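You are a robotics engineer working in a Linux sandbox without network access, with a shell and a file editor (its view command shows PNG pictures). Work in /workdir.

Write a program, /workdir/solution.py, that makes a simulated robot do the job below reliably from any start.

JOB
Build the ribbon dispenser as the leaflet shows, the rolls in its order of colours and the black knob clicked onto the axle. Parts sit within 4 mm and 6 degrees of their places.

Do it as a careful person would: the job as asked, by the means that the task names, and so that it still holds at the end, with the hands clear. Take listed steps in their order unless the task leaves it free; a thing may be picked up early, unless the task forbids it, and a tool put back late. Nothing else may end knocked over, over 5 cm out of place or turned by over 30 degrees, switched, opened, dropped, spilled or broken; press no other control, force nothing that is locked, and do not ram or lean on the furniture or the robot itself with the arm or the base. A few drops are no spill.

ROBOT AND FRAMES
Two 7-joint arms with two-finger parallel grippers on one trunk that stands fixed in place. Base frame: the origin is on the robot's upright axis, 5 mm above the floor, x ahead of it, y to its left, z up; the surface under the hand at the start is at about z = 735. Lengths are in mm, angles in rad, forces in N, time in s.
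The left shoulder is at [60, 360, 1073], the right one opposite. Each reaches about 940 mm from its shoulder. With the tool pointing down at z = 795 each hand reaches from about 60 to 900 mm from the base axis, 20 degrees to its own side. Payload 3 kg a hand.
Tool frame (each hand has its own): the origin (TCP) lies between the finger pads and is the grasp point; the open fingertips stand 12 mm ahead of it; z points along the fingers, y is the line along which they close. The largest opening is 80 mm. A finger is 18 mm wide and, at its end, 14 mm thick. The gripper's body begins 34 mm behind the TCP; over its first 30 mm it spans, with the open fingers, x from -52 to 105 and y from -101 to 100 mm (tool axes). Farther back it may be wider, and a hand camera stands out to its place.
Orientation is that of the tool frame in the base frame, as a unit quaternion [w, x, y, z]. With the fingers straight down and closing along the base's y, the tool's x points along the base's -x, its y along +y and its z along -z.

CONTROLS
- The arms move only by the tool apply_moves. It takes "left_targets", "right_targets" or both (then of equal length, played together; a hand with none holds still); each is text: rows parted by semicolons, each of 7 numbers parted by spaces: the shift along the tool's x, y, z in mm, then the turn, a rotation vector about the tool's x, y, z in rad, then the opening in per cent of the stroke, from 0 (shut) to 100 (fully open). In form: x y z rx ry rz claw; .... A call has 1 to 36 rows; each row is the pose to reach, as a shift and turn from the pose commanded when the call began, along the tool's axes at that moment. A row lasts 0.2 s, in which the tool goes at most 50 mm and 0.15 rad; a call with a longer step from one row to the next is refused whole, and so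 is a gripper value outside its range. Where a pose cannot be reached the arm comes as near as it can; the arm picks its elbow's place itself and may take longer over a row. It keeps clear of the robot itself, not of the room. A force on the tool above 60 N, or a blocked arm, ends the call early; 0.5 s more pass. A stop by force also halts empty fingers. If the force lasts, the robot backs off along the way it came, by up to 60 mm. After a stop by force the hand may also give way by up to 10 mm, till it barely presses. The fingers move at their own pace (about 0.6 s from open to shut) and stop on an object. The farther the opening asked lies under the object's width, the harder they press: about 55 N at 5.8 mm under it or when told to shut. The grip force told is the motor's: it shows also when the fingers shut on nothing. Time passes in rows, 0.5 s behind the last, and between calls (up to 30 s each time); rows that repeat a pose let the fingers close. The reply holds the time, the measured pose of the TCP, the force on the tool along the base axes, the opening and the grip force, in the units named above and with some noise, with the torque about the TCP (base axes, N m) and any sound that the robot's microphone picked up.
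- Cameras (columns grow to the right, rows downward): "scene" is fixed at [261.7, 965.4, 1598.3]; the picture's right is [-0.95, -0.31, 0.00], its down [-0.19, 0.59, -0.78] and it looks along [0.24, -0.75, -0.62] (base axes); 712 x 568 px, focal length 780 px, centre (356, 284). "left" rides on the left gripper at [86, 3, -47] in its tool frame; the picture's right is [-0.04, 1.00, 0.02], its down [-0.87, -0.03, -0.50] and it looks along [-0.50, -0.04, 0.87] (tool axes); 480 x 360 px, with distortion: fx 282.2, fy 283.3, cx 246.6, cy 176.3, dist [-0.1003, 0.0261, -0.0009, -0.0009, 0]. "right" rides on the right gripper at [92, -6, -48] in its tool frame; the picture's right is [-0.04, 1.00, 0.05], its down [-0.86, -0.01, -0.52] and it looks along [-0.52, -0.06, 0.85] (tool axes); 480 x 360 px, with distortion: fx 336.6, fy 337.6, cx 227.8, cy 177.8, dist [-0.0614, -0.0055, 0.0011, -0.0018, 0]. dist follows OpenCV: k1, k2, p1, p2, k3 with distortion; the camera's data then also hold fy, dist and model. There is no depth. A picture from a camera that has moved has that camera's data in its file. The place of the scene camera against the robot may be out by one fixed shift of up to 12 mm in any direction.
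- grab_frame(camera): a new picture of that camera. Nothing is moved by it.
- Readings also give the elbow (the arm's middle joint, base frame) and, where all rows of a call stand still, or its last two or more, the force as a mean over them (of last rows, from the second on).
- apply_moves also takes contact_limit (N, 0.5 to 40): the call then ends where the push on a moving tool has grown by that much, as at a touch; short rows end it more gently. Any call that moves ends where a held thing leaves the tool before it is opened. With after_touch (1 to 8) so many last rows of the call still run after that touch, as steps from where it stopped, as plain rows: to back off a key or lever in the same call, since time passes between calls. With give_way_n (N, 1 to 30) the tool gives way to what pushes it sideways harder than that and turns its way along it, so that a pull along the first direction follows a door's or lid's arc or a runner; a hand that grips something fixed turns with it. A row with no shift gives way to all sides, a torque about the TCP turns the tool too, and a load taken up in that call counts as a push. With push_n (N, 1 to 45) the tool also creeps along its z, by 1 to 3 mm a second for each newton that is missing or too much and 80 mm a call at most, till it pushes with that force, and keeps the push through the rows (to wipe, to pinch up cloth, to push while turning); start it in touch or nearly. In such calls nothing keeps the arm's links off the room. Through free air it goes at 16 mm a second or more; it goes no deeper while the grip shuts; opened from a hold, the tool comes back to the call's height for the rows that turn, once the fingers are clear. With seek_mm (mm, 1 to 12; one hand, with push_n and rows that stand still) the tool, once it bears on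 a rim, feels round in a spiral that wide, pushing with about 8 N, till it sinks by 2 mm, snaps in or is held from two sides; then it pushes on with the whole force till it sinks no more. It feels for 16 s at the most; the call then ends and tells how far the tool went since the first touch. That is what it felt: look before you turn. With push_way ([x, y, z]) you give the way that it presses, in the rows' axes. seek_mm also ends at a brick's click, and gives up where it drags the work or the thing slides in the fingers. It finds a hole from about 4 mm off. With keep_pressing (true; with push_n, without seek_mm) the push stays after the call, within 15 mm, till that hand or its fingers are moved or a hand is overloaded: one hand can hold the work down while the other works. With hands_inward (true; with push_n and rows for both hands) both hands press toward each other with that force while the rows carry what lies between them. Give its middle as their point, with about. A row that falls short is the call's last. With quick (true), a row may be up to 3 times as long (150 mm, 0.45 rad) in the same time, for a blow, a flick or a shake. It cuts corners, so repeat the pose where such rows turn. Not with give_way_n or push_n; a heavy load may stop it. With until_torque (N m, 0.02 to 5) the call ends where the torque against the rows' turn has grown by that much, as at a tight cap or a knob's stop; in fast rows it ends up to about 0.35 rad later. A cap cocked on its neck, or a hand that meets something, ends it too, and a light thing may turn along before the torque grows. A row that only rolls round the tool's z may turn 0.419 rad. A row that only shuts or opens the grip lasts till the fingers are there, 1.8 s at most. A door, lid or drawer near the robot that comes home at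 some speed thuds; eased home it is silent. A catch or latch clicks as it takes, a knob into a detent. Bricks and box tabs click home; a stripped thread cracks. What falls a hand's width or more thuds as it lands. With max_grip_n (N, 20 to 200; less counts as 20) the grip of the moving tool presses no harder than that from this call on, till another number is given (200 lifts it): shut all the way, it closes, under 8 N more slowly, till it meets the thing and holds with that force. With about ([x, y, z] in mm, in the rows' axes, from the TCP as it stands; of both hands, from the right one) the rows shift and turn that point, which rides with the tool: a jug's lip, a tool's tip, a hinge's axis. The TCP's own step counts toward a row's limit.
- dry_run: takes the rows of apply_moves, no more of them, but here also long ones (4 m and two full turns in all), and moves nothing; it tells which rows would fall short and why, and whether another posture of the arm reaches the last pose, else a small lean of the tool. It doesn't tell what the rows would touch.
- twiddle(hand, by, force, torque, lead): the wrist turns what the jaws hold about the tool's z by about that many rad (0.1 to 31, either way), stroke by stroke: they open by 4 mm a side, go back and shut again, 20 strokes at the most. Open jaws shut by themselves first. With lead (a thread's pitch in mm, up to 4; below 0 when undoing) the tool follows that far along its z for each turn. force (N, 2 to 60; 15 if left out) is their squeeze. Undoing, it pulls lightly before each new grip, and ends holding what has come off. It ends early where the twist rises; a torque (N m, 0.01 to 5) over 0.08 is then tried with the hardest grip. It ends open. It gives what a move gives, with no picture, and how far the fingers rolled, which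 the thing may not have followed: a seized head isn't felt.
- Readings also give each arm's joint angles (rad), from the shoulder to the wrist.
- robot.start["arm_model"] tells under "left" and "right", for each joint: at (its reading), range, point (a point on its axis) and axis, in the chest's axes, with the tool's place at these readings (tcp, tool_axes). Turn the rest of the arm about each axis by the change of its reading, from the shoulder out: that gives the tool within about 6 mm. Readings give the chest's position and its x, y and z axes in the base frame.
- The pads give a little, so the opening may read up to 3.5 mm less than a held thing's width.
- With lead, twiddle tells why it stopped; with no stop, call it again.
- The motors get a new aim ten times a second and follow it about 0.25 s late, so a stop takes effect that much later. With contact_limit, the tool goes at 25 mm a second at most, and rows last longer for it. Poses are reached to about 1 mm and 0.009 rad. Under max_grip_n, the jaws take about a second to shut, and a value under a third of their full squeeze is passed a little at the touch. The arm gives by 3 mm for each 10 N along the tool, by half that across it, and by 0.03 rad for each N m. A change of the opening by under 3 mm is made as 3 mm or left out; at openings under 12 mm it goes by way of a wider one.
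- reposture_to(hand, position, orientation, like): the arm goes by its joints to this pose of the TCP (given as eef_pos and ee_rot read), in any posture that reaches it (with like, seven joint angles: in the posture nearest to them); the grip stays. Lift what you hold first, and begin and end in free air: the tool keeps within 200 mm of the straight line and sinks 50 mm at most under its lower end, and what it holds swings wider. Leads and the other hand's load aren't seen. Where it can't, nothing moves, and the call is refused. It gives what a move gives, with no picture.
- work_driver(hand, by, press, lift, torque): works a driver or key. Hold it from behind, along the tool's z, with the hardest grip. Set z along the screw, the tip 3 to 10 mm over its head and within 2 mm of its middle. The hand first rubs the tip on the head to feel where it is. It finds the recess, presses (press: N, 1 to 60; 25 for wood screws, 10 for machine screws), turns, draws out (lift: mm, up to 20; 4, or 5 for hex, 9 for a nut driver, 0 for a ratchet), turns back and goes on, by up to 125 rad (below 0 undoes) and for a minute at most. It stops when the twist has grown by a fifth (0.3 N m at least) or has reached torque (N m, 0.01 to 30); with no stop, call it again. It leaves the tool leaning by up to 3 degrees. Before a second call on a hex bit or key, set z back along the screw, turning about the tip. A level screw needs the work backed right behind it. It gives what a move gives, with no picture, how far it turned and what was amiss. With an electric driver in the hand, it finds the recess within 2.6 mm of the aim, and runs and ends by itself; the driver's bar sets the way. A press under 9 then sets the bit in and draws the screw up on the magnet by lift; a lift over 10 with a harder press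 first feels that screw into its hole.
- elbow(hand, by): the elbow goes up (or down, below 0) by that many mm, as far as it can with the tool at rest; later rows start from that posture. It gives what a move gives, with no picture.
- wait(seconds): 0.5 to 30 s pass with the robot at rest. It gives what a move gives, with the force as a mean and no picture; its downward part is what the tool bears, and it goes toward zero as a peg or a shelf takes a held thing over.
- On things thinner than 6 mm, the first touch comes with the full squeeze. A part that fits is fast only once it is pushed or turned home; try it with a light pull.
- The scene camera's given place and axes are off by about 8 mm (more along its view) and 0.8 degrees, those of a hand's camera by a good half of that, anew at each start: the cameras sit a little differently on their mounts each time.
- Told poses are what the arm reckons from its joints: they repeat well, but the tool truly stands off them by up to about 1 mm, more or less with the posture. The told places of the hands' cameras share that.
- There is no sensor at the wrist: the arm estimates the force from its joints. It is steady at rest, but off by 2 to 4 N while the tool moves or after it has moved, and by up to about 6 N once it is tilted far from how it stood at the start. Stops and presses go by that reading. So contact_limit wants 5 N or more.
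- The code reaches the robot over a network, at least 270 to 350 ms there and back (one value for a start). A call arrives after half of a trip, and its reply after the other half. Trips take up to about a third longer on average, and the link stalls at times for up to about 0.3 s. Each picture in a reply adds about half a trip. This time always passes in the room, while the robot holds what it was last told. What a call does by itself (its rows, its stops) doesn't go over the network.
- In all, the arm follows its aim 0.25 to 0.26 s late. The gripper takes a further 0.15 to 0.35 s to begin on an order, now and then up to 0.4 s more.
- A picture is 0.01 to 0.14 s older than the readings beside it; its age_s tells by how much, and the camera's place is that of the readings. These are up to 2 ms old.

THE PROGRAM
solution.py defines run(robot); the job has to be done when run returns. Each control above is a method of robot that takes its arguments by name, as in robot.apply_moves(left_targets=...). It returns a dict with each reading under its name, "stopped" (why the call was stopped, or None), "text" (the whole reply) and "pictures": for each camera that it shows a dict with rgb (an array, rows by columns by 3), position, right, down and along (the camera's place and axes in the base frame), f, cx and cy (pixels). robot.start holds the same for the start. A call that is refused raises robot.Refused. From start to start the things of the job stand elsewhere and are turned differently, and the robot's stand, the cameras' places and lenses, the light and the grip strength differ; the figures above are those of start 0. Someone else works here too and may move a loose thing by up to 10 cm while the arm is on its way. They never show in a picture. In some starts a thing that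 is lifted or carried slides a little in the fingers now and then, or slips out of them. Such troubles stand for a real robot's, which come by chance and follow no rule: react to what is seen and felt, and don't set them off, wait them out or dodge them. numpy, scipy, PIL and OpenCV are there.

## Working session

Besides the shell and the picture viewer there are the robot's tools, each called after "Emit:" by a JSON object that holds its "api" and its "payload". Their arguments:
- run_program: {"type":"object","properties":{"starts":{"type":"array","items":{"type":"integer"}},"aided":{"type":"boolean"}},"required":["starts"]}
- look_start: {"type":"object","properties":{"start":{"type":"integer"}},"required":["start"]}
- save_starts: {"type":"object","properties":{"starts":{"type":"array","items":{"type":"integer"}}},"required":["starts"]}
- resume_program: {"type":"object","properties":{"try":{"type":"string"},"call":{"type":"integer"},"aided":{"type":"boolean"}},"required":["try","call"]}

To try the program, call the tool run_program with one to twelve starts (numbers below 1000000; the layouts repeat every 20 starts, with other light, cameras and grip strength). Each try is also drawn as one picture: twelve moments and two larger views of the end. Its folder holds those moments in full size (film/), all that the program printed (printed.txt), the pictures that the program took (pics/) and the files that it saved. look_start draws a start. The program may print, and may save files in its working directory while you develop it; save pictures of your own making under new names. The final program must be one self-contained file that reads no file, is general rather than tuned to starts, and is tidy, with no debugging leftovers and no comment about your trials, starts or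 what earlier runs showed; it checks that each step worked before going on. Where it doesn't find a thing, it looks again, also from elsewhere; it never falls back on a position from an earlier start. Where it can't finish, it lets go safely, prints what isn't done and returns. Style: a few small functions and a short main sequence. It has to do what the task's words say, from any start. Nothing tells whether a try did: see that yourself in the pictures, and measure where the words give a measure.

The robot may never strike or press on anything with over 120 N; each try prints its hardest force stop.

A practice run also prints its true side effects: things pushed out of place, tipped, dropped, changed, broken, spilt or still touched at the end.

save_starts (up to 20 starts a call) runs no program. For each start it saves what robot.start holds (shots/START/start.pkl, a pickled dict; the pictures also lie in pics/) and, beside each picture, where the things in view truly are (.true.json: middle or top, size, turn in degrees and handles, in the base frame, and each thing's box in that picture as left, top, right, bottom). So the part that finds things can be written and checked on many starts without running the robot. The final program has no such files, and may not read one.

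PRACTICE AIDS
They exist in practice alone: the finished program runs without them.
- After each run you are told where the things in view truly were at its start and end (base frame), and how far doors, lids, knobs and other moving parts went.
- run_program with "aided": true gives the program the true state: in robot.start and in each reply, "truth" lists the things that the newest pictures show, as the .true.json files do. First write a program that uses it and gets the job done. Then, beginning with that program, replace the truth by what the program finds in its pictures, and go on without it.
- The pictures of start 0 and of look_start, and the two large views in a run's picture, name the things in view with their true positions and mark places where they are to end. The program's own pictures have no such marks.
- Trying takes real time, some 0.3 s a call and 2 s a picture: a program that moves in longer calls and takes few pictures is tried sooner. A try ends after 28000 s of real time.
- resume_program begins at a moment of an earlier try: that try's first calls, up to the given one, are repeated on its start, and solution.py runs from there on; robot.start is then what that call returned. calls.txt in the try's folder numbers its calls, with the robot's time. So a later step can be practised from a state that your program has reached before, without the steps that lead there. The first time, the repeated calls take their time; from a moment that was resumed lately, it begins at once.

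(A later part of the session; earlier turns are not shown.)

```bash
cd /workdir && wc -l src/*.py && cat dev/tr.sh && cat dev/rv.py && ls /tmp/*.py && ls runs | tail -20
```

```text
   78 src/10_geom.py
  158 src/20_shape.py
  105 src/25_kit.py
  160 src/30_view.py
  173 src/35_fit.py
  143 src/40_parts.py
  156 src/50_arm.py
  167 src/55_bench.py
  163 src/60_survey.py
  109 src/65_track.py
  173 src/70_plan.py
  155 src/80_hand.py
  245 src/90_steps.py
 1985 total
#!/bin/bash
for d in /workdir/runs/$1_start*; do echo "== $(basename $d) $(grep -c '\] in ' $d/log.txt) feeds; snap $(grep 'heard: snap' $d/log.txt | sed 's/.*snap *//' | cut -c1-22| tr '\n' ' ') $(grep felt $d/log.txt | cut -d' ' -f3-)"; grep -E "TROUBLE|REFUSED|CRASH|leant|thud|nudge|left the tool|passed its" $d/log.txt | cut -c1-${2:-150}; done
exec(open('/workdir/dev/common.py').read())
import json
class R0: start=pickle.load(open('/workdir/shots/0/start.pkl','rb'))
_d=open('/workdir/dev/debug.py').read(); exec(_d[_d.index('def restore'):_d.index('_run0 = run')]); exec(_d[_d.index('def desc'):_d.index('def log')])
def log(*a): print(*map(fmt,a))
class Run:
    def __init__(s,name,call=None):
        s.dir=f'/workdir/runs/{name}'; s.ck,s.shots=pickle.load(open(s.dir+'/ck.pkl','rb'))[:2]
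        s.files=[f for f in sorted(glob.glob(s.dir+'/pics/*.png'),key=lambda f:int(f.split('/')[-1].split('_')[0])) if '/000_' not in f]
        s.at(call or min(s.ck))
    def at(s,call):
        s.b=Bench(R0); s.parts=restore(s.b,s.ck[max([k for k in s.ck if k<=call] or [min(s.ck)])]); return s.b
    def views(s,a,b=None):
        out=[]
        for (c,side,hs,*_),f in zip(s.shots,s.files):
            if a<=c<=(b or a):
                assert side in f
                pic=json.load(open(f[:-4]+'.json')); pic['rgb']=cv2.imread(f)[...,::-1]
                v=View(pic,getattr(s.b,side).camera,[Body(hand_shape(round(w),3),p) for p,w in (hs[::-1] if side=='right' else hs)]); v.rgb,v.call,v.side,v.hs=pic['rgb'],c,side,hs; out.append(v)
        return out
def crop(v,bodies,others,half=30,sc=6,at=None):
    im=draw(v,bodies,sc,others)[::-1,::-1]; raw=draw(v,[],sc)[::-1,::-1]
    c=(v.project(bodies[0].pose[:3,3] if at is None else at)*sc).astype(int); h=half*sc
    cut=lambda m: cv2.getRectSubPix(np.ascontiguousarray(m),(2*h,2*h),(float(c[0]),float(c[1])))[::-1,::-1]
    g=lambda m: np.uint8(255*(m/255.)**0.6)
    return g(cut(im))
exec(_d[_d.index('def truth_error'):_d.index('def overlay')]); DBG=dict(truth=[])
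def moment(r,call):
    st=[s for s in r.shots if s[0]<=call][-1]; r.b=b=Bench(R0); r.parts=restore(b,st[4]); DBG['truth']=st[3]
    for a,(p,w) in zip(b.arms,st[2]): a.pose,a.width=p,w
    return b,r.parts
/tmp/a.py
/tmp/b.py
/tmp/b2.py
/tmp/b3.py
/tmp/c.py
/tmp/cal.py
/tmp/common_old.py
/tmp/d.py
/tmp/e.py
/tmp/e1.py
/tmp/e2.py
/tmp/e3.py
/tmp/e4.py
/tmp/fault.py
/tmp/final_027.py
/tmp/final_041.py
/tmp/g.py
/tmp/g2.py
/tmp/k.py
/tmp/k2.py
/tmp/n.py
/tmp/res_tail.py
/tmp/rv_old.py
/tmp/s1.py
/tmp/s2.py
/tmp/s3.py
/tmp/s4.py
/tmp/w.py
/tmp/w2.py
/tmp/w3.py
/tmp/x.py
/tmp/x1.py
041_start201
041_start202
041_start204
041_start205
041_start207
041_start208
042_start135
042_start136
042_start137
042_start138
042_start201
042_start204
043_start137
044_start137
045_start137
045_start143
045_start146
045_start149
045_start150
045_start156
```

```bash
cd /workdir && cat src/70_plan.py
```

```text
# ---------------------------------------------------------------- choosing grasps and places

REGRASP, SAFE_INLAND = 12.0, 115.0
LANE = np.float32([(x, y, 20) for x in range(-170, 350, 6) for y in range(-45, 46, 9)])


def effort(arm, relief, tools, width):
    """What it costs an arm to open or close its hand at each of these poses; infinite where it cannot."""
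    lean, tilt = np.degrees(np.arccos(-0.9999 * tools[..., 2, 2])), np.abs(tools[..., 2, 1])
    cost = np.where((lean < 53) & (tilt < 0.55), (lean / 35) ** 2 + 25 * tilt, np.inf)
    cost[cost > cost.min(-1, keepdims=True) + 3] = np.inf
    fair = tools[cost < np.inf]
    room = relief.vast.gaps(SAME[None], arm.underside(fair))[0]
    cost[cost < np.inf] += arm.strain(fair) + np.where(room > 0, 3 * ramp(room, 30, 0), np.inf)
    for ground, penalty in ((relief, np.inf), (relief.roomy, 2), (relief.wide, 1)):
        cost[cost < np.inf] += np.where(ground.clears(tools[cost < np.inf], hand_points(width), 0.4), 0, penalty)
    return cost


def holds(bench, relief, part, poses, grips):
    """For each arm, grasp and pose of a part: the least effort, and the twin of the pose that gives it."""
    alike = poses[..., None, :, :] @ np.array(part.twins)
    costs = np.array([[effort(arm, relief, alike @ grasp, width) + cost for grasp, width, cost in grips]
                      for arm in bench.arms])
    return costs.min(-1), np.array(part.twins)[costs.argmin(-1)]


def inland(bench, points):
    """How far points lie within the ground between the things on the table and the edges seen beside them."""
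    known = [body.corners for body in (bench.base, bench.leaflet, *bench.boards)]
    for arm, board in zip(bench.arms, bench.boards):
        if abs(arm.wall[1, 3]) < FAR_OFF:
            known.append(carry(arm.wall, carry(inv(arm.wall), board.corners) * X))
    lines = ConvexHull(np.vstack(known)[:, :2]).equations
    return -(points[..., :2] @ lines[:, :2].T + lines[:, 2]).max(-1)


def peril(bench, poses):
    """The cost of working so near the table's edge that a part which slips may roll off."""
    return (np.maximum(SAFE_INLAND - inland(bench, poses[..., :3, 3]), 0) / 45) ** 2


def free_places(bench, part, relief, turns, step):
    """Poses in which a part would lie on level ground with room around it."""
    grid = np.mgrid[420:850:step, -450:451:step, 0:1].reshape(3, -1).T
    grid, places = grid[inland(bench, grid) > 25], []
    for pose in turns:
        poses = np.array([shift(*point) for point in grid]) @ pose
        flat = np.float32(carry(pose, part.points[::3]) * [1, 1, 0] @ pose[:3, :3])
        low, high = -relief.gaps(poses, flat).max(1), -relief.wide.gaps(poses, flat).min(1)
        poses[:, 2, 3] = high - carry(pose, part.shape.corners)[:, 2].min()
        within = inland(bench, grid[:, None] + carry(pose, flat[::3])).min(1) > 0
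        places += list(poses[within & (high - low < 0.5)])
    return np.reshape(places, (-1, 4, 4))


def stopovers(bench, part, relief):
    """Places to put a part down for a new grasp; first as it will lie there, then tilted either way."""
    turns = [turn(Z, yaw) @ rest for yaw in range(0, 360, 30) for rest in part.rests
             if yaw == 0 or not (part.round and abs(rest[2, 0]) > 0.9)]
    lying = free_places(bench, part, relief, turns, 50)
    if len(lying) < 15 * len(turns):
        lying = free_places(bench, part, relief, turns, 25)
    for stay in part.stays:
        lying = lying[np.linalg.norm(lying[:, :3, 3] - stay, axis=1) > 40]
    costs = np.hypot(lying[:, 0, 3] - 550, lying[:, 1, 3] / 2) / 50 + peril(bench, lying)
    lying = lying[np.argsort(costs, kind="stable")[:30 * len(turns)]]
    stops = np.array([lying @ turn(Y, tilt) for tilt in dict.fromkeys((0, -part.tipping, part.tipping))])
    lowest = (stops[..., 2, :3] @ part.shape.corners.T).min(-1)
    stops[..., 2, 3] += lowest[0] - lowest
    return stops


Move = collections.namedtuple("Move", "arm start end width offset lies")


def plan(bench, part, path, arms):
    """The next move toward having a part in one of the arms, held so that it can follow a path.

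    The move ends at the end of the path, or else at a stopover, and then tells how the part lies there.
    """
    relief, held = bench.relief(part), part.held
    grips = part.grasps + [(inv(part.offset), part.width, 0)] if held else part.grasps
    costs, twins = holds(bench, relief, part, np.array([part.pose, *path]), grips)
    if held:
        costs[..., 0] = np.inf
        costs[bench.arms.index(part.holder), -1, 0] = 0
    onward = finish = costs[..., 1:].max(2) + [[0 if arm in arms else np.inf] for arm in bench.arms]
    if np.isinf(costs[..., 0] + finish).all():
        stops = stopovers(bench, part, relief)
        there, turned = holds(bench, relief, part, stops, grips)
        for _ in range(3):
            via = there + REGRASP + peril(bench, stops) + (there[:, :, 0] + onward[..., None]).min((0, 1))
            via[:, :, 1:] += 1
            onward = np.minimum(finish, via.min((2, 3), initial=np.inf))
    choice = cheapest(costs[..., 0] + onward, part)
    arm, (grasp, width, _) = bench.arms[choice[0]], grips[choice[1]]
    start = part.pose @ twins[choice][0] @ grasp
    if finish[choice] < np.inf:
        grasp = twins[choice][-1] @ grasp
        return Move(arm, start, path[-1] @ grasp, width, inv(grasp), None)
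    stop = cheapest(via[choice], part)
    grasp = turned[choice][stop] @ grasp
    return Move(arm, start, stops[stop] @ grasp, width, inv(grasp), stops[0, stop[1]])


def cheapest(costs, part):
    if np.isinf(costs).all():
        raise NoWay(f"no way was found to take the {part.name}")
    return np.unravel_index(np.argmin(costs), costs.shape)


def hindrance(bench, relief, part, pose):
    """The least effort with which a part can be taken at a pose."""
    return holds(bench, relief, part, pose[None], part.grasps)[0].min()


def tracks(bench, relief, part, yaws):
    """Clear ways for a part to slide, never toward the table's edge: start, length and the hindrance at the end."""
    centre = part.pose[:3, 3]
    for yaw, length in itertools.product(yaws, (35, 70)):
        track = shift(*centre[:2], part.corners[:, 2].min()) @ turn(Z, yaw)
        slid = np.array([track @ shift(x) @ inv(track) @ part.pose for x in range(5, length + 1, 5)])
        inward = inland(bench, slid[-1, :3, 3]) > 25 or track[:3, 0] @ (MIDDLE - centre) > length / 2
        if inward and relief.lean.clears(slid, part.points, -2.5).all():
            yield track, length, max(hindrance(bench, relief, part, pose) for pose in slid[-2:])


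def strokes(bench, relief, part):
    """How a fingertip can shift a part: cost, start and length. It pushes along an axis or drags a flat top.

    Where sliding would not free the part, a push high up on a broad side is preferred, which lays it on another face.
    """
    height = np.ptp(part.corners[:, 2])
    axes = np.vstack([e * (part.pose @ twin)[:3, :3].T for twin in part.twins[::3] for e in BOTH])
    for track, length, then in tracks(bench, relief, part, np.unique(heading(axes[np.abs(axes[:, 2]) < 0.5]).round())):
        rear = carry(inv(track), part.corners)[:, 0].min() - 22
        for rise in np.arange(2, height - 3, 4):
            yield min(then + rise / 4, 200 - rear - rise), track @ shift(rear, 0, rise), length + 10
    if not part.round and height < 14:
        for track, length, then in tracks(bench, relief, part, range(0, 360, 30)):
            yield then + 4, track @ shift(z=height - 2.2), length


def pushes(bench, part):
    """Ways to shift a part with the shut fingers: cost, arm and the tool's path."""
    relief = bench.relief(part)
    for cost, start, length in strokes(bench, relief, part):
        for arm, spin in itertools.product(bench.arms, range(0, 360, 90)):
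            path = np.array([start @ shift(x, 0, FINGERTIP) @ aimed(spin) for x in np.linspace(0, length, 6)])
            yield cost + length / 35 + effort(arm, relief, path[:, None], 0).max(), arm, path


def in_the_lane(bench, part, poses):
    """Whether a part would lie where the axle and the knob are brought to the base, for each of many poses."""
    local = inv(bench.base.pose) @ poses
    x, y, z = (local[:, k, :3] @ part.points.T + local[:, k, 3:] for k in range(3))
    return ((x > LANE[0, 0]) & (x < LANE[-1, 0] - 20) & (np.abs(y) < 35) & (z > LANE[0, 2])).any(1)


def building_site(bench):
    """Where the base faces the robot, well off the table's edge, in reach of both hands and with room at its ends."""
    base, relief, leaflet = bench.base, bench.relief(bench.base), Relief([bench.leaflet], bench.table)
    sites = free_places(bench, base, relief, [turn(Z, yaw) for yaw in range(-130, -49, 5)], 10)
    cost = np.abs(heading(sites[:, :3, 0]) + 90) / 15 + np.abs(sites[:, 0, 3] - 630) / 70 + peril(bench, sites)
    cost += 4 * ~relief.clears(sites, LANE) + ~relief.grown(35).clears(sites, base.points, -1)
    for arm, at_end in zip(bench.arms, (shift(-130, 0, 42) @ aimed(0, -25), shift(305, 0, 42) @ aimed(180, -25))):
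        far_end = sites[:, :3, 3] + 60 * arm.sign * sites[:, :3, 0]
        cost += (np.maximum(np.linalg.norm((far_end - arm.shoulder)[:, :2], axis=1) - 700, 0) / 50) ** 2
        cost += np.minimum(effort(arm, leaflet, sites[:, None] @ at_end, 22)[:, 0], 15)
    return sites[np.argmin(cost)] if len(sites) else base.pose
```

```bash
cd /workdir && cat src/90_steps.py
```

```text
# ---------------------------------------------------------------- the leaflet's steps

AXLE_SHORT = 15.0
TRIES = 7
HARDEST_SQUEEZE = 52


def line_up(bench, part, arms, short=0):
    """Fetch a part and hold it just before its way in, measured against the base; returns the arm."""
    for _ in range(3):
        path = [at_seat(bench, part, off) for off in np.linspace(part.lead, short, 2 + int(part.lead / 20))]
        arm, before = fetch(bench, part, path, arms), bench.base.pose
        arm.go(at_seat(bench, part, part.lead + 3) @ inv(part.offset), contact_limit=TOUCH)
        views = [bench.picture(arm)]
        if part.snug or support(bench.base, views, bench.things) < 0.5:
            views += side_views(bench, arm, part)
        there = follow(bench, bench.base, views)
        log("sight", bench.base, between(before, bench.base.pose))
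        if not there or max(gap(before, bench.base.pose)) > 6:
            raise Trouble("the base is not where it was seen")
        if len(views) == 1 or grip_holds(bench, arm, part, views):
            return arm
    raise Trouble(f"the {part.name} keeps sliding in the fingers")


def steer(bench, arm, part, steps):
    """Take a held part gently through poses given against its seat, making up for the sag at its leading end."""
    tip = carry(part.offset, part.way_in * (part.shape.corners @ part.way_in).max())
    sag = (carry(arm.aim, tip) - carry(arm.pose, tip)) @ bench.base.pose[:3, :3] * (part.way_in == 0)
    seat = at_seat(bench, part, 0) @ shift(*sag)
    arm.move(*[seat @ step @ inv(part.offset) for step in steps], stride=0.07, contact_limit=TOUCH)


def goes_in(bench, arm, part, steps):
    """Steer a part through the steps; false if it bears on a rim instead, and then it is drawn back."""
    steer(bench, arm, part, steps[:1])
    log("   at", between(at_seat(bench, part, 0), part.pose))
    steer(bench, arm, part, steps)
    follow(bench, bench.base, [bench.picture(each) for each in bench.arms if gap(each.aim, each.home)[0] > 5])
    log("in", between(at_seat(bench, part, 0), part.pose), bench.base)
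    caught = shortfall(bench, part) + steps[-1][:3, 3] @ part.way_in < part.caught
    if not caught:
        arm.move(shift(*(bench.base.pose[:3, :3] @ part.way_in * -10)) @ arm.aim, stride=0.1)
    return caught


def feed(bench, arm, part, steps):
    """Get a part through the steps, if need be a little to one side of them."""
    if not any(goes_in(bench, arm, part, aside @ steps) for aside in part.asides):
        raise Trouble(f"the {part.name} did not go in")


def confirm(bench, part):
    inspect(bench, part)
    if not part.done:
        raise Trouble(f"the {part.name} is not home")


def set_out(bench, base):
    """Stand the base with its lettering toward the robot, where both hands can work on it."""
    site = building_site(bench)
    arm = fetch(bench, base, [site], bench.arms)
    lower(arm, site @ inv(base.offset), 2)
    release(arm, base)
    seek(bench, base)
    if max(gap(site, base.pose)) > 12:
        raise Trouble("the base does not stand where it was put")
    base.done = True


def put_in(bench, part):
    """Lower a cheek into its slot, a roll into its pocket or the rail onto the pins."""
    arm = line_up(bench, part, bench.arms)
    feed(bench, arm, part, part.entry)
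    release(arm, part)
    confirm(bench, part)


def make_way(bench, part):
    """Lay a part elsewhere because it is in the lane of the axle."""
    set_aside(bench, fetch(bench, part, [shift(z=40) @ part.pose], bench.arms), part)
    part.stays = (part.pose[:3, 3],)
    seek(bench, part)


def thread(bench, axle):
    """Push the axle through the cheeks and rolls while the left camera watches the base."""
    if not entered(bench, axle) or shortfall(bench, axle) > AXLE_SHORT + 4:
        arm, base = line_up(bench, axle, [bench.right], AXLE_SHORT), bench.base
        bench.look(bench.left, carry(base.pose, (-70, 0, 20)), [base.pose[:3, 0] - Z])
        for start, end in ((axle.lead, axle.lead - 25), (32, AXLE_SHORT)):
            feed(bench, arm, axle, [shift(start), shift(end)])
        release(arm, axle)
    with backing(bench, bench.right, axle):
        follow(bench, bench.base, [bench.picture(arm) for arm in bench.arms])
    confirm(bench, axle)


@contextlib.contextmanager
def backing(bench, arm, part):
    """Push the axle or the knob lightly home with the tip of the shut fingers, and stay behind it meanwhile."""
    rear = turn(Z, heading(part.way_in)) @ shift((part.shape.corners @ part.way_in).min())
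    stances = np.array([rear @ aimed(0, lean) @ shift(9, 0, -10) for lean in (-30, -25, -20)])
    path = np.array([at_seat(bench, part, short) for short in (shortfall(bench, part) + 12, -1)])
    costs = effort(arm, bench.relief(part), (path @ stances[:, None])[:, :, None], 0).max((1, 2))
    start, end = path @ stances[cheapest(costs + np.arange(len(stances)), part)]
    arm.opening = 0
    hover(bench, arm, start, end)
    arm.go(start, contact_limit=TOUCH)
    arm.move(end, stride=0.07, contact_limit=TOUCH)
    log("backed", costs)
    part.holder, part.offset = bench.base, part.seat
    yield
    arm.go(start, shift(z=50) @ start, stride=0.3)
    arm.opening = STROKE


def squeeze(bench, knob, snaps):
    """Move the hands toward each other along the axle, step by step, until the knob has snapped on."""
    left, right = bench.arms
    way, starts = bench.base.pose[:3, 0], (left.aim, right.aim)

    def advance(distance):
        goal = shift(*(-distance * way)) @ starts[1]
        whole = left.send([shift(*(distance * way)) @ starts[0]] * 2, **right.rows([goal] * 2))
        right.read(left.reply)
        right.aim = goal if whole else right.pose
        log("   squeeze", distance, left.reply["left_wrist_force"], left.reply["right_wrist_force"], between(at_seat(bench, knob, 0), knob.pose), left.snaps)
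        return whole and abs(left.reply["left_wrist_force"] @ way) < HARDEST_SQUEEZE

    for distance in np.arange(1.5, 26, 1.5):
        if left.snaps > snaps or not advance(distance):
            break
    knob.needs_snap = left.snaps == snaps
    advance(0)


def press_on(bench, knob, axle):
    """Press the knob onto the axle's tip while the right hand holds against the axle's head."""
    arm = line_up(bench, knob, [bench.left], 2)
    snaps = arm.snaps
    for aside in (SAME, *knob.asides):
        with backing(bench, bench.right, axle):
            if goes_in(bench, arm, knob, aside @ knob.entry):
                squeeze(bench, knob, snaps)
                return release(arm, knob)
    raise Trouble("the knob did not go on")


def click_on(bench, knob):
    """Put the knob on the axle, or squeeze it again if it sits there and has not snapped."""
    axle, = [thing for thing in bench.things if isinstance(thing, Axle)]
    if knob.held or not entered(bench, knob):
        press_on(bench, knob, axle)
    elif knob.needs_snap:
        with backing(bench, bench.right, axle), backing(bench, bench.left, knob):
            squeeze(bench, knob, bench.left.snaps)
    confirm(bench, knob)


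STEPS = {Base: set_out, Cheek: put_in, Roll: put_in, Axle: thread, Knob: click_on, Rail: put_in}


def recover(bench, part, thorough):
    """After a step has failed: get the hands clear and find out anew how things lie.

    A thorough recovery also puts the part down, looks over the whole table and rules out the last move.
    """
    for arm in bench.arms:
        withdraw(bench, arm)
    if part.held and (thorough or abs(part.holder.width - part.width) > 2.5):
        set_aside(bench, part.holder, part)
    find_again(bench, bench.base)
    if thorough:
        take_stock(bench)
        if part.move:
            part.move.arm.missed.append(part.move.end)
    if part is not bench.base:
        find_again(bench, part)
    if not part.holder and np.isinf(hindrance(bench, bench.relief(part), part, part.pose)):
        nudge(bench, part)


def next_step(bench, part, *later):
    """The step for the first of the missing parts, unless a later part has to make way for it."""
    for other in later if isinstance(part, Axle) and not part.held else ():
        if not other.stays and in_the_lane(bench, other, other.pose[None]):
            return make_way, other
    return STEPS[type(part)], part


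def build(bench, parts):
    """Do the first step that is not yet done, until all are; after one that failed, look first how things lie."""
    failures, failed = collections.Counter(), None
    while missing := [part for part in parts if not part.done]:
        step, part = next_step(bench, *missing)
        try:
            if failed:
                recover(bench, failed, thorough=failures[failed] % 2 == 0)
            else:
                bench.park(*bench.arms)
                checkpoint(bench)
                step(bench, part)
                bench.left.missed, bench.right.missed = [], []
            failed = None
        except (Trouble, bench.robot.Refused) as trouble:
            log("TROUBLE", trouble)
            failed = failed or part
            if isinstance(trouble, NoWay):
                bench.left.missed, bench.right.missed, failed.move = [], [], None
            failures[failed] += 1
            if failures[failed] == TRIES:
                raise
            print(f"Trying again, as {trouble}.")


def stand_clear(bench):
    """Put down whatever the hands still hold and take them home."""
    for arm in bench.arms:
        with contextlib.suppress(Trouble, bench.robot.Refused):
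            withdraw(bench, arm)
            if bench.load(arm):
                set_aside(bench, arm, bench.load(arm))
            bench.park(arm)


def persist(step, bench):
    for _ in range(2):
        with contextlib.suppress(Trouble, bench.robot.Refused):
            return step(bench)
        log("TROUBLE in survey")
    return step(bench)


def run(robot):
    bench, parts = Bench(robot), []
    try:
        parts = persist(survey, bench)
        build(bench, [bench.base, *parts])
        print("The ribbon dispenser is built.")
    except (Trouble, robot.Refused) as trouble:
        missing = ", ".join(part.name for part in parts if not part.done) or "all parts"
        print(f"Not finished, as {trouble}. Not in place: {missing}.")
    finally:
        stand_clear(bench)
```

```bash
cd /workdir && dev/tr.sh 045; cat /tmp/e.py; echo ----; cat /tmp/e2.py; echo ----; cat /tmp/e4.py
```

```text
== 045_start137 18 feeds; snap l[-3.9  16.2  -0.5   0  felt 0.00
== 045_start143 13 feeds; snap l[-2.3  28.2   2.2   0  felt 1.57
== 045_start146 8 feeds; snap  felt 0.48
[485 1005s] TROUBLE no way was found to take the axle
[517 1073s] TROUBLE no way was found to take the axle
[570 1160s] TROUBLE no way was found to take the axle
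[599 1217s] TROUBLE no way was found to take the axle
[652 1306s] TROUBLE no way was found to take the axle
[681 1360s] TROUBLE no way was found to take the axle
[734 1449s] TROUBLE no way was found to take the axle
== 045_start149 14 feeds; snap l[-2.2  26.8   2.6   0  felt 0.61
== 045_start150 13 feeds; snap l[ 4.8  21.    2.6   0  felt 0.89
== 045_start156 13 feeds; snap l[-8.7  14.5   5.1   0  felt 0.11
[570 1213s] TROUBLE the fingers did not close on the knob
exec(open('/workdir/dev/rv.py').read())
log=lambda *a:None
last={}
for d in sorted(glob.glob('/workdir/runs/0[2-4]*_start*')):
    n=d.split('/')[-1]
    try:
        if 'wall' in open(d+'/log.txt').read(600) and pickle.load(open(d+'/ck.pkl','rb'))[0]: last[int(n.split('start')[1])%20]=n
    except Exception: pass
out={}
for k,n in sorted(last.items()):
    r=Run(n); b=r.b; views=r.views(1,40)[:10]
    front=min(t.corners[:,0].min() for t in (b.base,*b.boards))
    lines=[shift(x,0,b.table)@turn(Z,90+a) for x in range(300,700,3) for a in np.linspace(-12,12,25)]
    cs=np.vstack([t.corners for t in (b.base,*b.boards)])
    lines=[l for l in lines if carry(inv(l),cs)[:,1].max()<-5]
    points,sums=np.array([carry(l,np.c_[-400:401:10]*X) for l in lines]),np.zeros((2,len(lines)))
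    for v in views:
        px=v.project(points); at=v.index(px); e=v.edge_maps[1][(direction_of(np.gradient(px,axis=1)),*at)]
        sums+=(e*v.usable[at]).sum(1),v.usable[at].sum(1)
    s=sums[0]/(sums[1]+15); l=lines[np.argmax(s)]; site=building_site(b); out[k]=(n,l)
    D=lambda p:-carry(inv(l),p)[...,1]
    print(k,n,f'edge {l[0,3]:.0f} q{s.max():.2f} boards {D(b.boards[0].corners).min():.0f} {D(b.boards[1].corners).min():.0f} leaflet {D(b.leaflet.corners).min():.0f} site {site[:2,3].round()} {heading(site[:3,0]):.0f} depth {D(site[:3,3]):.0f}')
pickle.dump(out,open('/tmp/edges.pkl','wb'))
----
exec(open('/workdir/dev/rv.py').read())
import time
log=lambda *a:None
for k,(n,l) in pickle.load(open('/tmp/edges.pkl','rb')).items():
    r=Run(n); b=r.b; site=building_site(b); D=lambda p:-carry(inv(l),p)[...,1]
    rel=b.relief(b.base); line=f'{k} {site[:2,3].round()} {heading(site[:3,0]):.0f} depth {D(site[:3,3]):.0f} lane {int(rel.clears(site[None],LANE)[0])} room {int(rel.grown(35).clears(site[None],b.base.points,-1)[0])}'
    for p in [b.base,*r.parts]:
        short=AXLE_SHORT if isinstance(p,Axle) else 2 if isinstance(p,Knob) else 0
        arms=[b.right] if isinstance(p,Axle) else [b.left] if isinstance(p,Knob) else b.arms
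        path=[site] if p is b.base else [at_seat(b,p,o) for o in np.linspace(p.lead,short,2+int(p.lead/20))]
        p.pass_to(None)
        try:
            for i in range(4):
                m=plan(b,p,path,arms)
                if m.lies is None:
                    d=np.linalg.norm(m.arm.wrist(m.end)[0]-m.arm.shoulder)
                    if d>665: line+=f' [{p.name[:7]} d{d:.0f}]'
                    break
                line+=f' {p.name.split()[-1]}@{D(m.lies[:3,3]):.0f}'; p.pose=m.lies; p.stays+=(m.lies[:3,3],)
        except Trouble: line+=f' NOWAY {p.name}'
        if p is b.base: p.pose=site
        else: p.holder,p.offset=b.base,p.seat
    print(line,flush=True)
----
exec(open('/workdir/dev/rv.py').read())
log=lambda *a:None
ims=[]
for k in (3,19,9):
    n,l=pickle.load(open('/tmp/edges.pkl','rb'))[k]
    r=Run(n); b=r.b; site=building_site(b); b.base.pose=site
    for p in r.parts[:8]: p.holder,p.offset=b.base,p.seat
    p=r.parts[8]; path=np.array([at_seat(b,p,o) for o in np.linspace(p.lead,15,12)]); rel=b.relief(p)
    c,_=holds(b,rel,p,path,p.grasps); print(k,c[1].min(0),c[1].max(1).min(),[bool(in_the_lane(b,o,o.pose[None])[0]) for o in r.parts[9:]])
    im=cv2.applyColorMap(np.uint8(np.clip((rel.heights-b.table)*5,0,255)),cv2.COLORMAP_TURBO)
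    for q in carry(site,LANE)[::3]: cv2.circle(im,(int(q[1]+900),int(q[0]-150)),1,(255,255,255))
    ims.append(im[200:850,350:1450][::-1,::-1])
cv2.imwrite('/tmp/a.png',cv2.resize(np.hstack(ims),None,fx=.5,fy=.5,interpolation=cv2.INTER_AREA))
```

```bash
cd /workdir && cat src/80_hand.py src/40_parts.py
```

```text
# ---------------------------------------------------------------- handling parts

TOUCH, CREEP = 11, 0.04


def hover(bench, arm, *path):
    bench.travel(arm, bench.above(shift(z=55) @ path[0]), *path)


def lower(arm, pose, further=0):
    """Go down to a pose or a little further, slowly over the last stretch; a touch ends it."""
    if arm.move(shift(z=8) @ pose, contact_limit=TOUCH):
        arm.move(shift(z=-further) @ pose, stride=CREEP, contact_limit=TOUCH)


def way_out(bench, part):
    """The shift that draws a part out of the dispenser, if it is in there."""
    depth = part.lead - shortfall(bench, part) if entered(bench, part) else 0
    return shift(*(bench.base.pose[:3, :3] @ part.way_in * -depth))


def pick(bench, part, move):
    """Look at a part once more from above, then take it and lift it."""
    arm, expected = move.arm, part.pose
    arm.opening = STROKE
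    hover(bench, arm, move.start)
    views = [bench.picture(arm)]
    if part.holder:
        follow(bench, part.holder, views)
    there = follow(bench, part, views)
    tool, arm.opening = part.pose @ inv(expected) @ move.start, move.width + PLAY
    log("pick", part, gap(move.start, tool))
    if not there or max(gap(move.start, tool)) > 5:
        raise Trouble(f"the {part.name} is not where it was seen")
    arm.go(shift(z=50) @ tool)
    arm.missed.append(tool)
    lower(arm, tool)
    arm.verify(tool)
    off_centre, out = twist(between(tool, arm.pose) * [1, 0, 1, 0, 1, 0]), way_out(bench, part) @ tool
    arm.grip(0)
    if abs(arm.width - move.width) > 4:
        raise Trouble(f"the fingers did not close on the {part.name}")
    arm.missed.pop()
    part.holder, part.offset, part.width = arm, inv(off_centre) @ move.offset, round(arm.width)
    arm.go(out, shift(z=30) @ out, stride=0.2)


def release(arm, part):
    part.pass_to(None)
    arm.grip(arm.width + PLAY)
    arm.move(shift(z=40) @ arm.aim, stride=0.3)
    arm.opening = STROKE


def side_views(bench, arm, part):
    """The other hand's pictures of a free end of a held part."""
    other, grip, views = arm.other, arm.pose[:3, 3], []
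    end = max(part.corners, key=lambda c: np.linalg.norm(c - grip) - 1.2 * np.linalg.norm((c - other.shoulder)[:2]))
    for directions in part.watched:
        with contextlib.suppress(Trouble):
            views.append(bench.look(other, 0.7 * end + 0.3 * part.pose[:3, 3], directions @ part.pose[:3, :3].T,
                                    past=[arm.hand(), *bench.besides(part)]))
    return views


def grip_holds(bench, arm, part, views):
    """Measure how a part sits in the fingers now; true if it has not slid far."""
    if abs(arm.width - part.width) > 2.5:
        raise Trouble(f"the {part.name} has slipped in the fingers")
    if isinstance(part, Knob):  # the fingers hide too much of it
        log("grip", part, arm.width)
        return True
    before = part.pose
    in_doubt = not follow(bench, part, views) or max(gap(before, part.pose)) > 1.5
    log("grip", part, between(before, part.pose), len(views), arm.width)
    if in_doubt and len(views) == 1:
        part.pose = before
        follow(bench, part, views + side_views(bench, arm, part))
        bench.park(arm.other)
        log("grip2", part, between(before, part.pose))
    return max(gap(before, part.pose)) < 4


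def fetch(bench, part, path, arms):
    """Bring a part above the start of a path, held by one of the arms so that it can follow it; returns that arm."""
    if part.holder in bench.boards:
        seek(bench, part)
    for _ in range(10):
        move = part.move = plan(bench, part, path, arms)
        log("plan", part.name, move)
        arm = move.arm
        bench.park(arm.other)
        if part.held:
            part.offset = move.offset
        else:
            pick(bench, part, move)
        hover(bench, arm, path[0] @ inv(move.offset) if move.lies is None else move.end, move.end)
        if grip_holds(bench, arm, part, [bench.picture(arm)]):
            if move.lies is None:
                return arm
            lay_down(bench, arm, part, move)
    raise Trouble(f"the {part.name} could not be turned into the right grasp")


def lay_down(bench, arm, part, move):
    lower(arm, move.end, 1)
    release(arm, part)
    part.pose, part.stays = move.lies, (*part.stays, move.lies[:3, 3])
    seek(bench, part)


def set_aside(bench, arm, part):
    """Put a part down on a free spot by touch, tilted just as it hangs in the fingers."""
    relief, turns = bench.relief(part), [turn(Z, yaw) @ frame(part.pose[:3, :3]) for yaw in range(-90, 91, 30)]
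    places = free_places(bench, part, relief.grown(15), turns, 25)
    tools = places @ inv(part.offset)
    costs = (effort(arm, relief, shift(z=8) @ tools[:, None], part.width)[:, 0] + 20 * in_the_lane(bench, part, places)
             + np.linalg.norm(tools[:, :3, 3] - MIDDLE, axis=1) / 100 - 4 * tools[:, :3, 1] @ arm.pose[:3, 1])
    tool = tools[cheapest(costs, part)]
    bench.park(arm.other)
    hover(bench, arm, tool)
    lower(arm, tool, 10)
    release(arm, part)


def nudge(bench, part):
    """Shift a part along the ground with the shut fingers, to where they can get round it."""
    costs, arms, paths = zip(*pushes(bench, part), (np.inf, None, None))
    choice, = cheapest(np.array(costs), part)
    arm, (start, *_, end) = arms[choice], paths[choice]
    log("nudge", part, start[:3, 3], end[:3, 3])
    bench.park(arm.other)
    arm.opening = 0
    hover(bench, arm, start, end)
    lower(arm, start)
    arm.verify(start)
    arm.move(end, stride=0.1, contact_limit=TOUCH)
    arm.move(bench.above(arm.aim), stride=0.3)
    arm.opening, part.pose = STROKE, end @ inv(start) @ part.pose
    seek(bench, part)


def withdraw(bench, arm):
    """Lift a hand out from among the things; it keeps only what it is known to hold."""
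    if bench.load(arm) and arm.width < 2.5:
        bench.load(arm).pass_to(None)
    if bench.load(arm):
        arm.move(way_out(bench, bench.load(arm)) @ arm.aim, stride=0.2)
    else:
        arm.grip(arm.width + 8)
    arm.move(bench.above(arm.aim), stride=0.3)
    if not bench.load(arm):
        arm.opening = STROKE


# ---------------------------------------------------------------- parts and how they can be held

PLAY = 13.0
SPINS = [turn(X, angle) for angle in range(0, 360, 15)]
HALF_TURN = turn(Z, 180)
LEANS = (-90, -60, -45, -30, -15, 0, 15, 30, 45, 60, 90)


@functools.lru_cache(maxsize=None)
def hand_points(width):
    """Points on the gripper as it closes on a thing of this width; the corners come first."""
    wide, shut = hand_shape(width + PLAY), hand_shape(width)
    lattice = np.mgrid[-52.5:111:4.5, -103.5:104:4.5, -59.2:12:4.5].reshape(3, -1).T
    skin = lattice[np.abs(wide.depth(lattice) - 2.25) < 2.25]
    return np.float32(np.vstack([wide.corners, wide.edges[::3, :3], shut.edges[shut.edges[:, 2] > 9, :3], skin]))


def grasps(width, points, yaws, leans):
    """Tool poses in a part's frame, with the width to close on and a cost that prefers the first points."""
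    return [(shift(*point) @ aimed(yaw, lean), width, 0.7 * rank)
            for (rank, point), yaw, lean in itertools.product(enumerate(points), yaws, leans)]


class Fixture(Body):
    """One of the large things that stand level on the table."""

    rests, leeway, round = (SAME,), LEVEL, False

    def __init__(self, name, shape, guess):
        super().__init__(shape, shift(*guess))
        self.name = name


class Part(Body):
    """A part of the kit.

    rests: the ways it can lie, the usual one first
    twins: the turns that leave it looking the same
    landmark: the point of it that shows best
    tipping: how far it may be tilted when it is let go
    seat: its pose in the dispenser
    way_in, lead: along which direction of the dispenser it is put in, and from how far off
    entry, asides: the poses, against the seat, through which it gets there, and how they are varied if it does not
    caught: so near the end of its way it is past every rim
    snug: it has little play in its seat
    watched: along which directions the other hand looks at it when it is held
    """

    rests, leeway, twins, landmark, tipping = (SAME,), LOOSE, (SAME,), np.zeros(3), 0
    way_in, lead, caught, snug, watched, needs_snap = -Z, 0, 5.5, True, [(X, -X)], False

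    def __init__(self, name, shape, scale, holds, seat=(0, 0, 0)):
        super().__init__(shape.scaled(scale))
        self.name, self.seat, self.lead = name, shift(*np.multiply(seat, scale)), self.lead * scale
        self.entry = [shift(*(-short * self.way_in)) for short in (self.lead, -1)]
        self.asides = [SAME] + [shift(*carry(turn(self.way_in, 60 * k), 1.8 * Y)) for k in (0, 2, 4, 3, 5, 1)]
        self.width, self.stays, self.move, self.done = 0, (), None, False
        self.points, self.round = np.float32(self.shape.edges[:, :3]), len(self.twins) >= len(SPINS)
        holds = [(frame(pose[:3, :3], scale * pose[:3, 3]), round(scale * width), cost) for pose, width, cost in holds]
        self.grasps = [g for g in holds if self.shape.depth(carry(g[0], hand_points(g[1] + 4))).max() < -1]

    def settle(self, relief):
        """Take out a tilt that is too small to tell, the meaningless spin of a round part, and any sinking in."""
        axes = self.pose[:3, :3]
        upright = axes[:, np.argmax(np.abs(axes[2]))]
        tilt = np.cross(upright, Z) * np.sign(upright[2])
        if np.ptp(np.cross(tilt, self.corners)[:, 2]) < 4:
            axes = Rotation.from_rotvec(tilt).as_matrix() @ axes
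        if self.round and abs(axes[2, 0]) < 0.99:
            level = unit(np.cross(Z, axes[:, 0]))
            axes = np.c_[axes[:, 0], level, np.cross(axes[:, 0], level)]
        pose = frame(axes, self.pose[:3, 3])
        self.pose = shift(z=np.clip(-relief.lean.gaps(pose[None], self.points).min(), 0, 2)) @ pose


class Base(Part):
    leeway, watched = LEVEL, [(Y, -Y)]

    def __init__(self, scale):
        holds = grasps(59.8, [(0, 0, z) for z in (24.5, 26, 28)], (0, 180), range(-30, 31, 15))
        super().__init__("base", base_shape(), scale, holds)


class Cheek(Part):
    """It is laid askew against the end divider, dipped in with one corner, pushed to the slot's end, set upright."""

    rests, twins, lead = (SAME, turn(Y, 90), turn(X, 90)), (SAME, HALF_TURN), 23

    def __init__(self, scale, end):
        holds = (grasps(9.8, [(0, 0, 22), (0, -14, 24), (0, 14, 24), (0, -20, 28), (0, 20, 28)], (-90, 90), LEANS)
                 + grasps(55.8, [(0, 0, 22), (-11.5, 0, 20), (11.5, 0, 20)], (0, 180), LEANS))
        seat = (end * SLOT_X, 0, FLOOR_Z + CHEEK_HEIGHT / 2)
        super().__init__("left cheek" if end < 0 else "right cheek", cheek_shape(), scale, holds, seat)
        corner = shift(0, 27.9 * scale, -36 * scale)
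        steps = ((0.7, -2.5, 23, 6, 0.75), (0.7, -2.5, 17, 6, 0.75),
                 (-1.7, -2.5, 14.5, 6, 0.75), (-1.7, -2.5, 8.5, 6, 0.75),
                 (-1.3, 1.6, 8.5, 6, -0.2), (-1.3, 1.6, 7.5, 0, -0.2), (-1.1, 1, -1, 0, -0.2))
        self.entry = [shift(end * x, y, z * scale) @ turn(Z, -end * skew) @ corner @ turn(X, -tilt) @ inv(corner)
                      for x, y, z, tilt, skew in steps]
        self.asides = [turn(Z, end * skew) for skew in (0, -0.4, 0.4, -0.8, 0.8)]


class Roll(Part):
    rests, twins, tipping, lead = (SAME, turn(Y, 90)), SPINS + [HALF_TURN @ spin for spin in SPINS], 8, 30
    snug = False

    def __init__(self, scale, colour, pocket):
        leans = (-90, -65, -43, -35, -25, -17, -10, 0, 10, 17, 25, 35, 43, 65, 90)
        holds = grasps(50, [(0, 0, 4), (0, 0, 7), (-6, 0, 4), (6, 0, 4)], [0], leans)
        seat = ((pocket - 2.5) * PITCH, 0, AXLE_Z)
        super().__init__(list(HUES)[colour] + " roll", roll_shape(colour), scale, holds, seat)


class Axle(Part):
    twins, way_in, lead, watched, landmark = SPINS, -X, 206, [(Y, -Y), (-Z,)], 95 * X

    def __init__(self, scale):
        holds = (grasps(22, [(98, 0, z) for z in (0, 2, 4, 6)], (0, 180), (-25, -12, 0, 15, 25, 40))
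                 + grasps(8, [(x, 0, z) for z in (3, 6, 8) for x in (10, 40, 70, -20)], (0, 180), (-20, 0, 20)))
        super().__init__("axle", axle_shape(), scale, holds, (0.7, 0, AXLE_Z))
        self.asides = [SAME, shift(z=2.5)]


class Knob(Part):
    rests, twins, tipping, way_in, lead = (turn(Y, 90), SAME, turn(Y, -90)), SPINS, 17, X, 22
    watched, needs_snap = [(-X - Y, -X + Y)], True

    def __init__(self, scale):
        points = [(-4, 0, 3), (-4, 0, 5), (-7.5, 0, 0), (-7.5, 0, 4.5), (7.5, 0, 3)]
        holds = grasps(22, points, (0, 180), (-75, -60, -52, -42, -25, 0, 25, 35, 45, 65, 90))
        super().__init__("knob", knob_shape(), scale, holds, (-100.2, 0, AXLE_Z))


class Rail(Part):
    rests, twins, lead = (SAME, turn(X, 90)), (SAME, HALF_TURN, turn(X, 180), turn(Y, 180)), 20
    watched, caught = [(Y, -Y)], 8

    def __init__(self, scale):
        points = [(x, 0, z) for z in (3, 6, 9, 11.5, 13.5) for x in sorted(range(-90, 91, 15), key=abs)]
        holds = grasps(21.8, points, [0], (0, -20, 20))
        super().__init__("rail", rail_shape(), scale, holds, (0, 0, FLOOR_Z + CHEEK_HEIGHT + 5.9))
```

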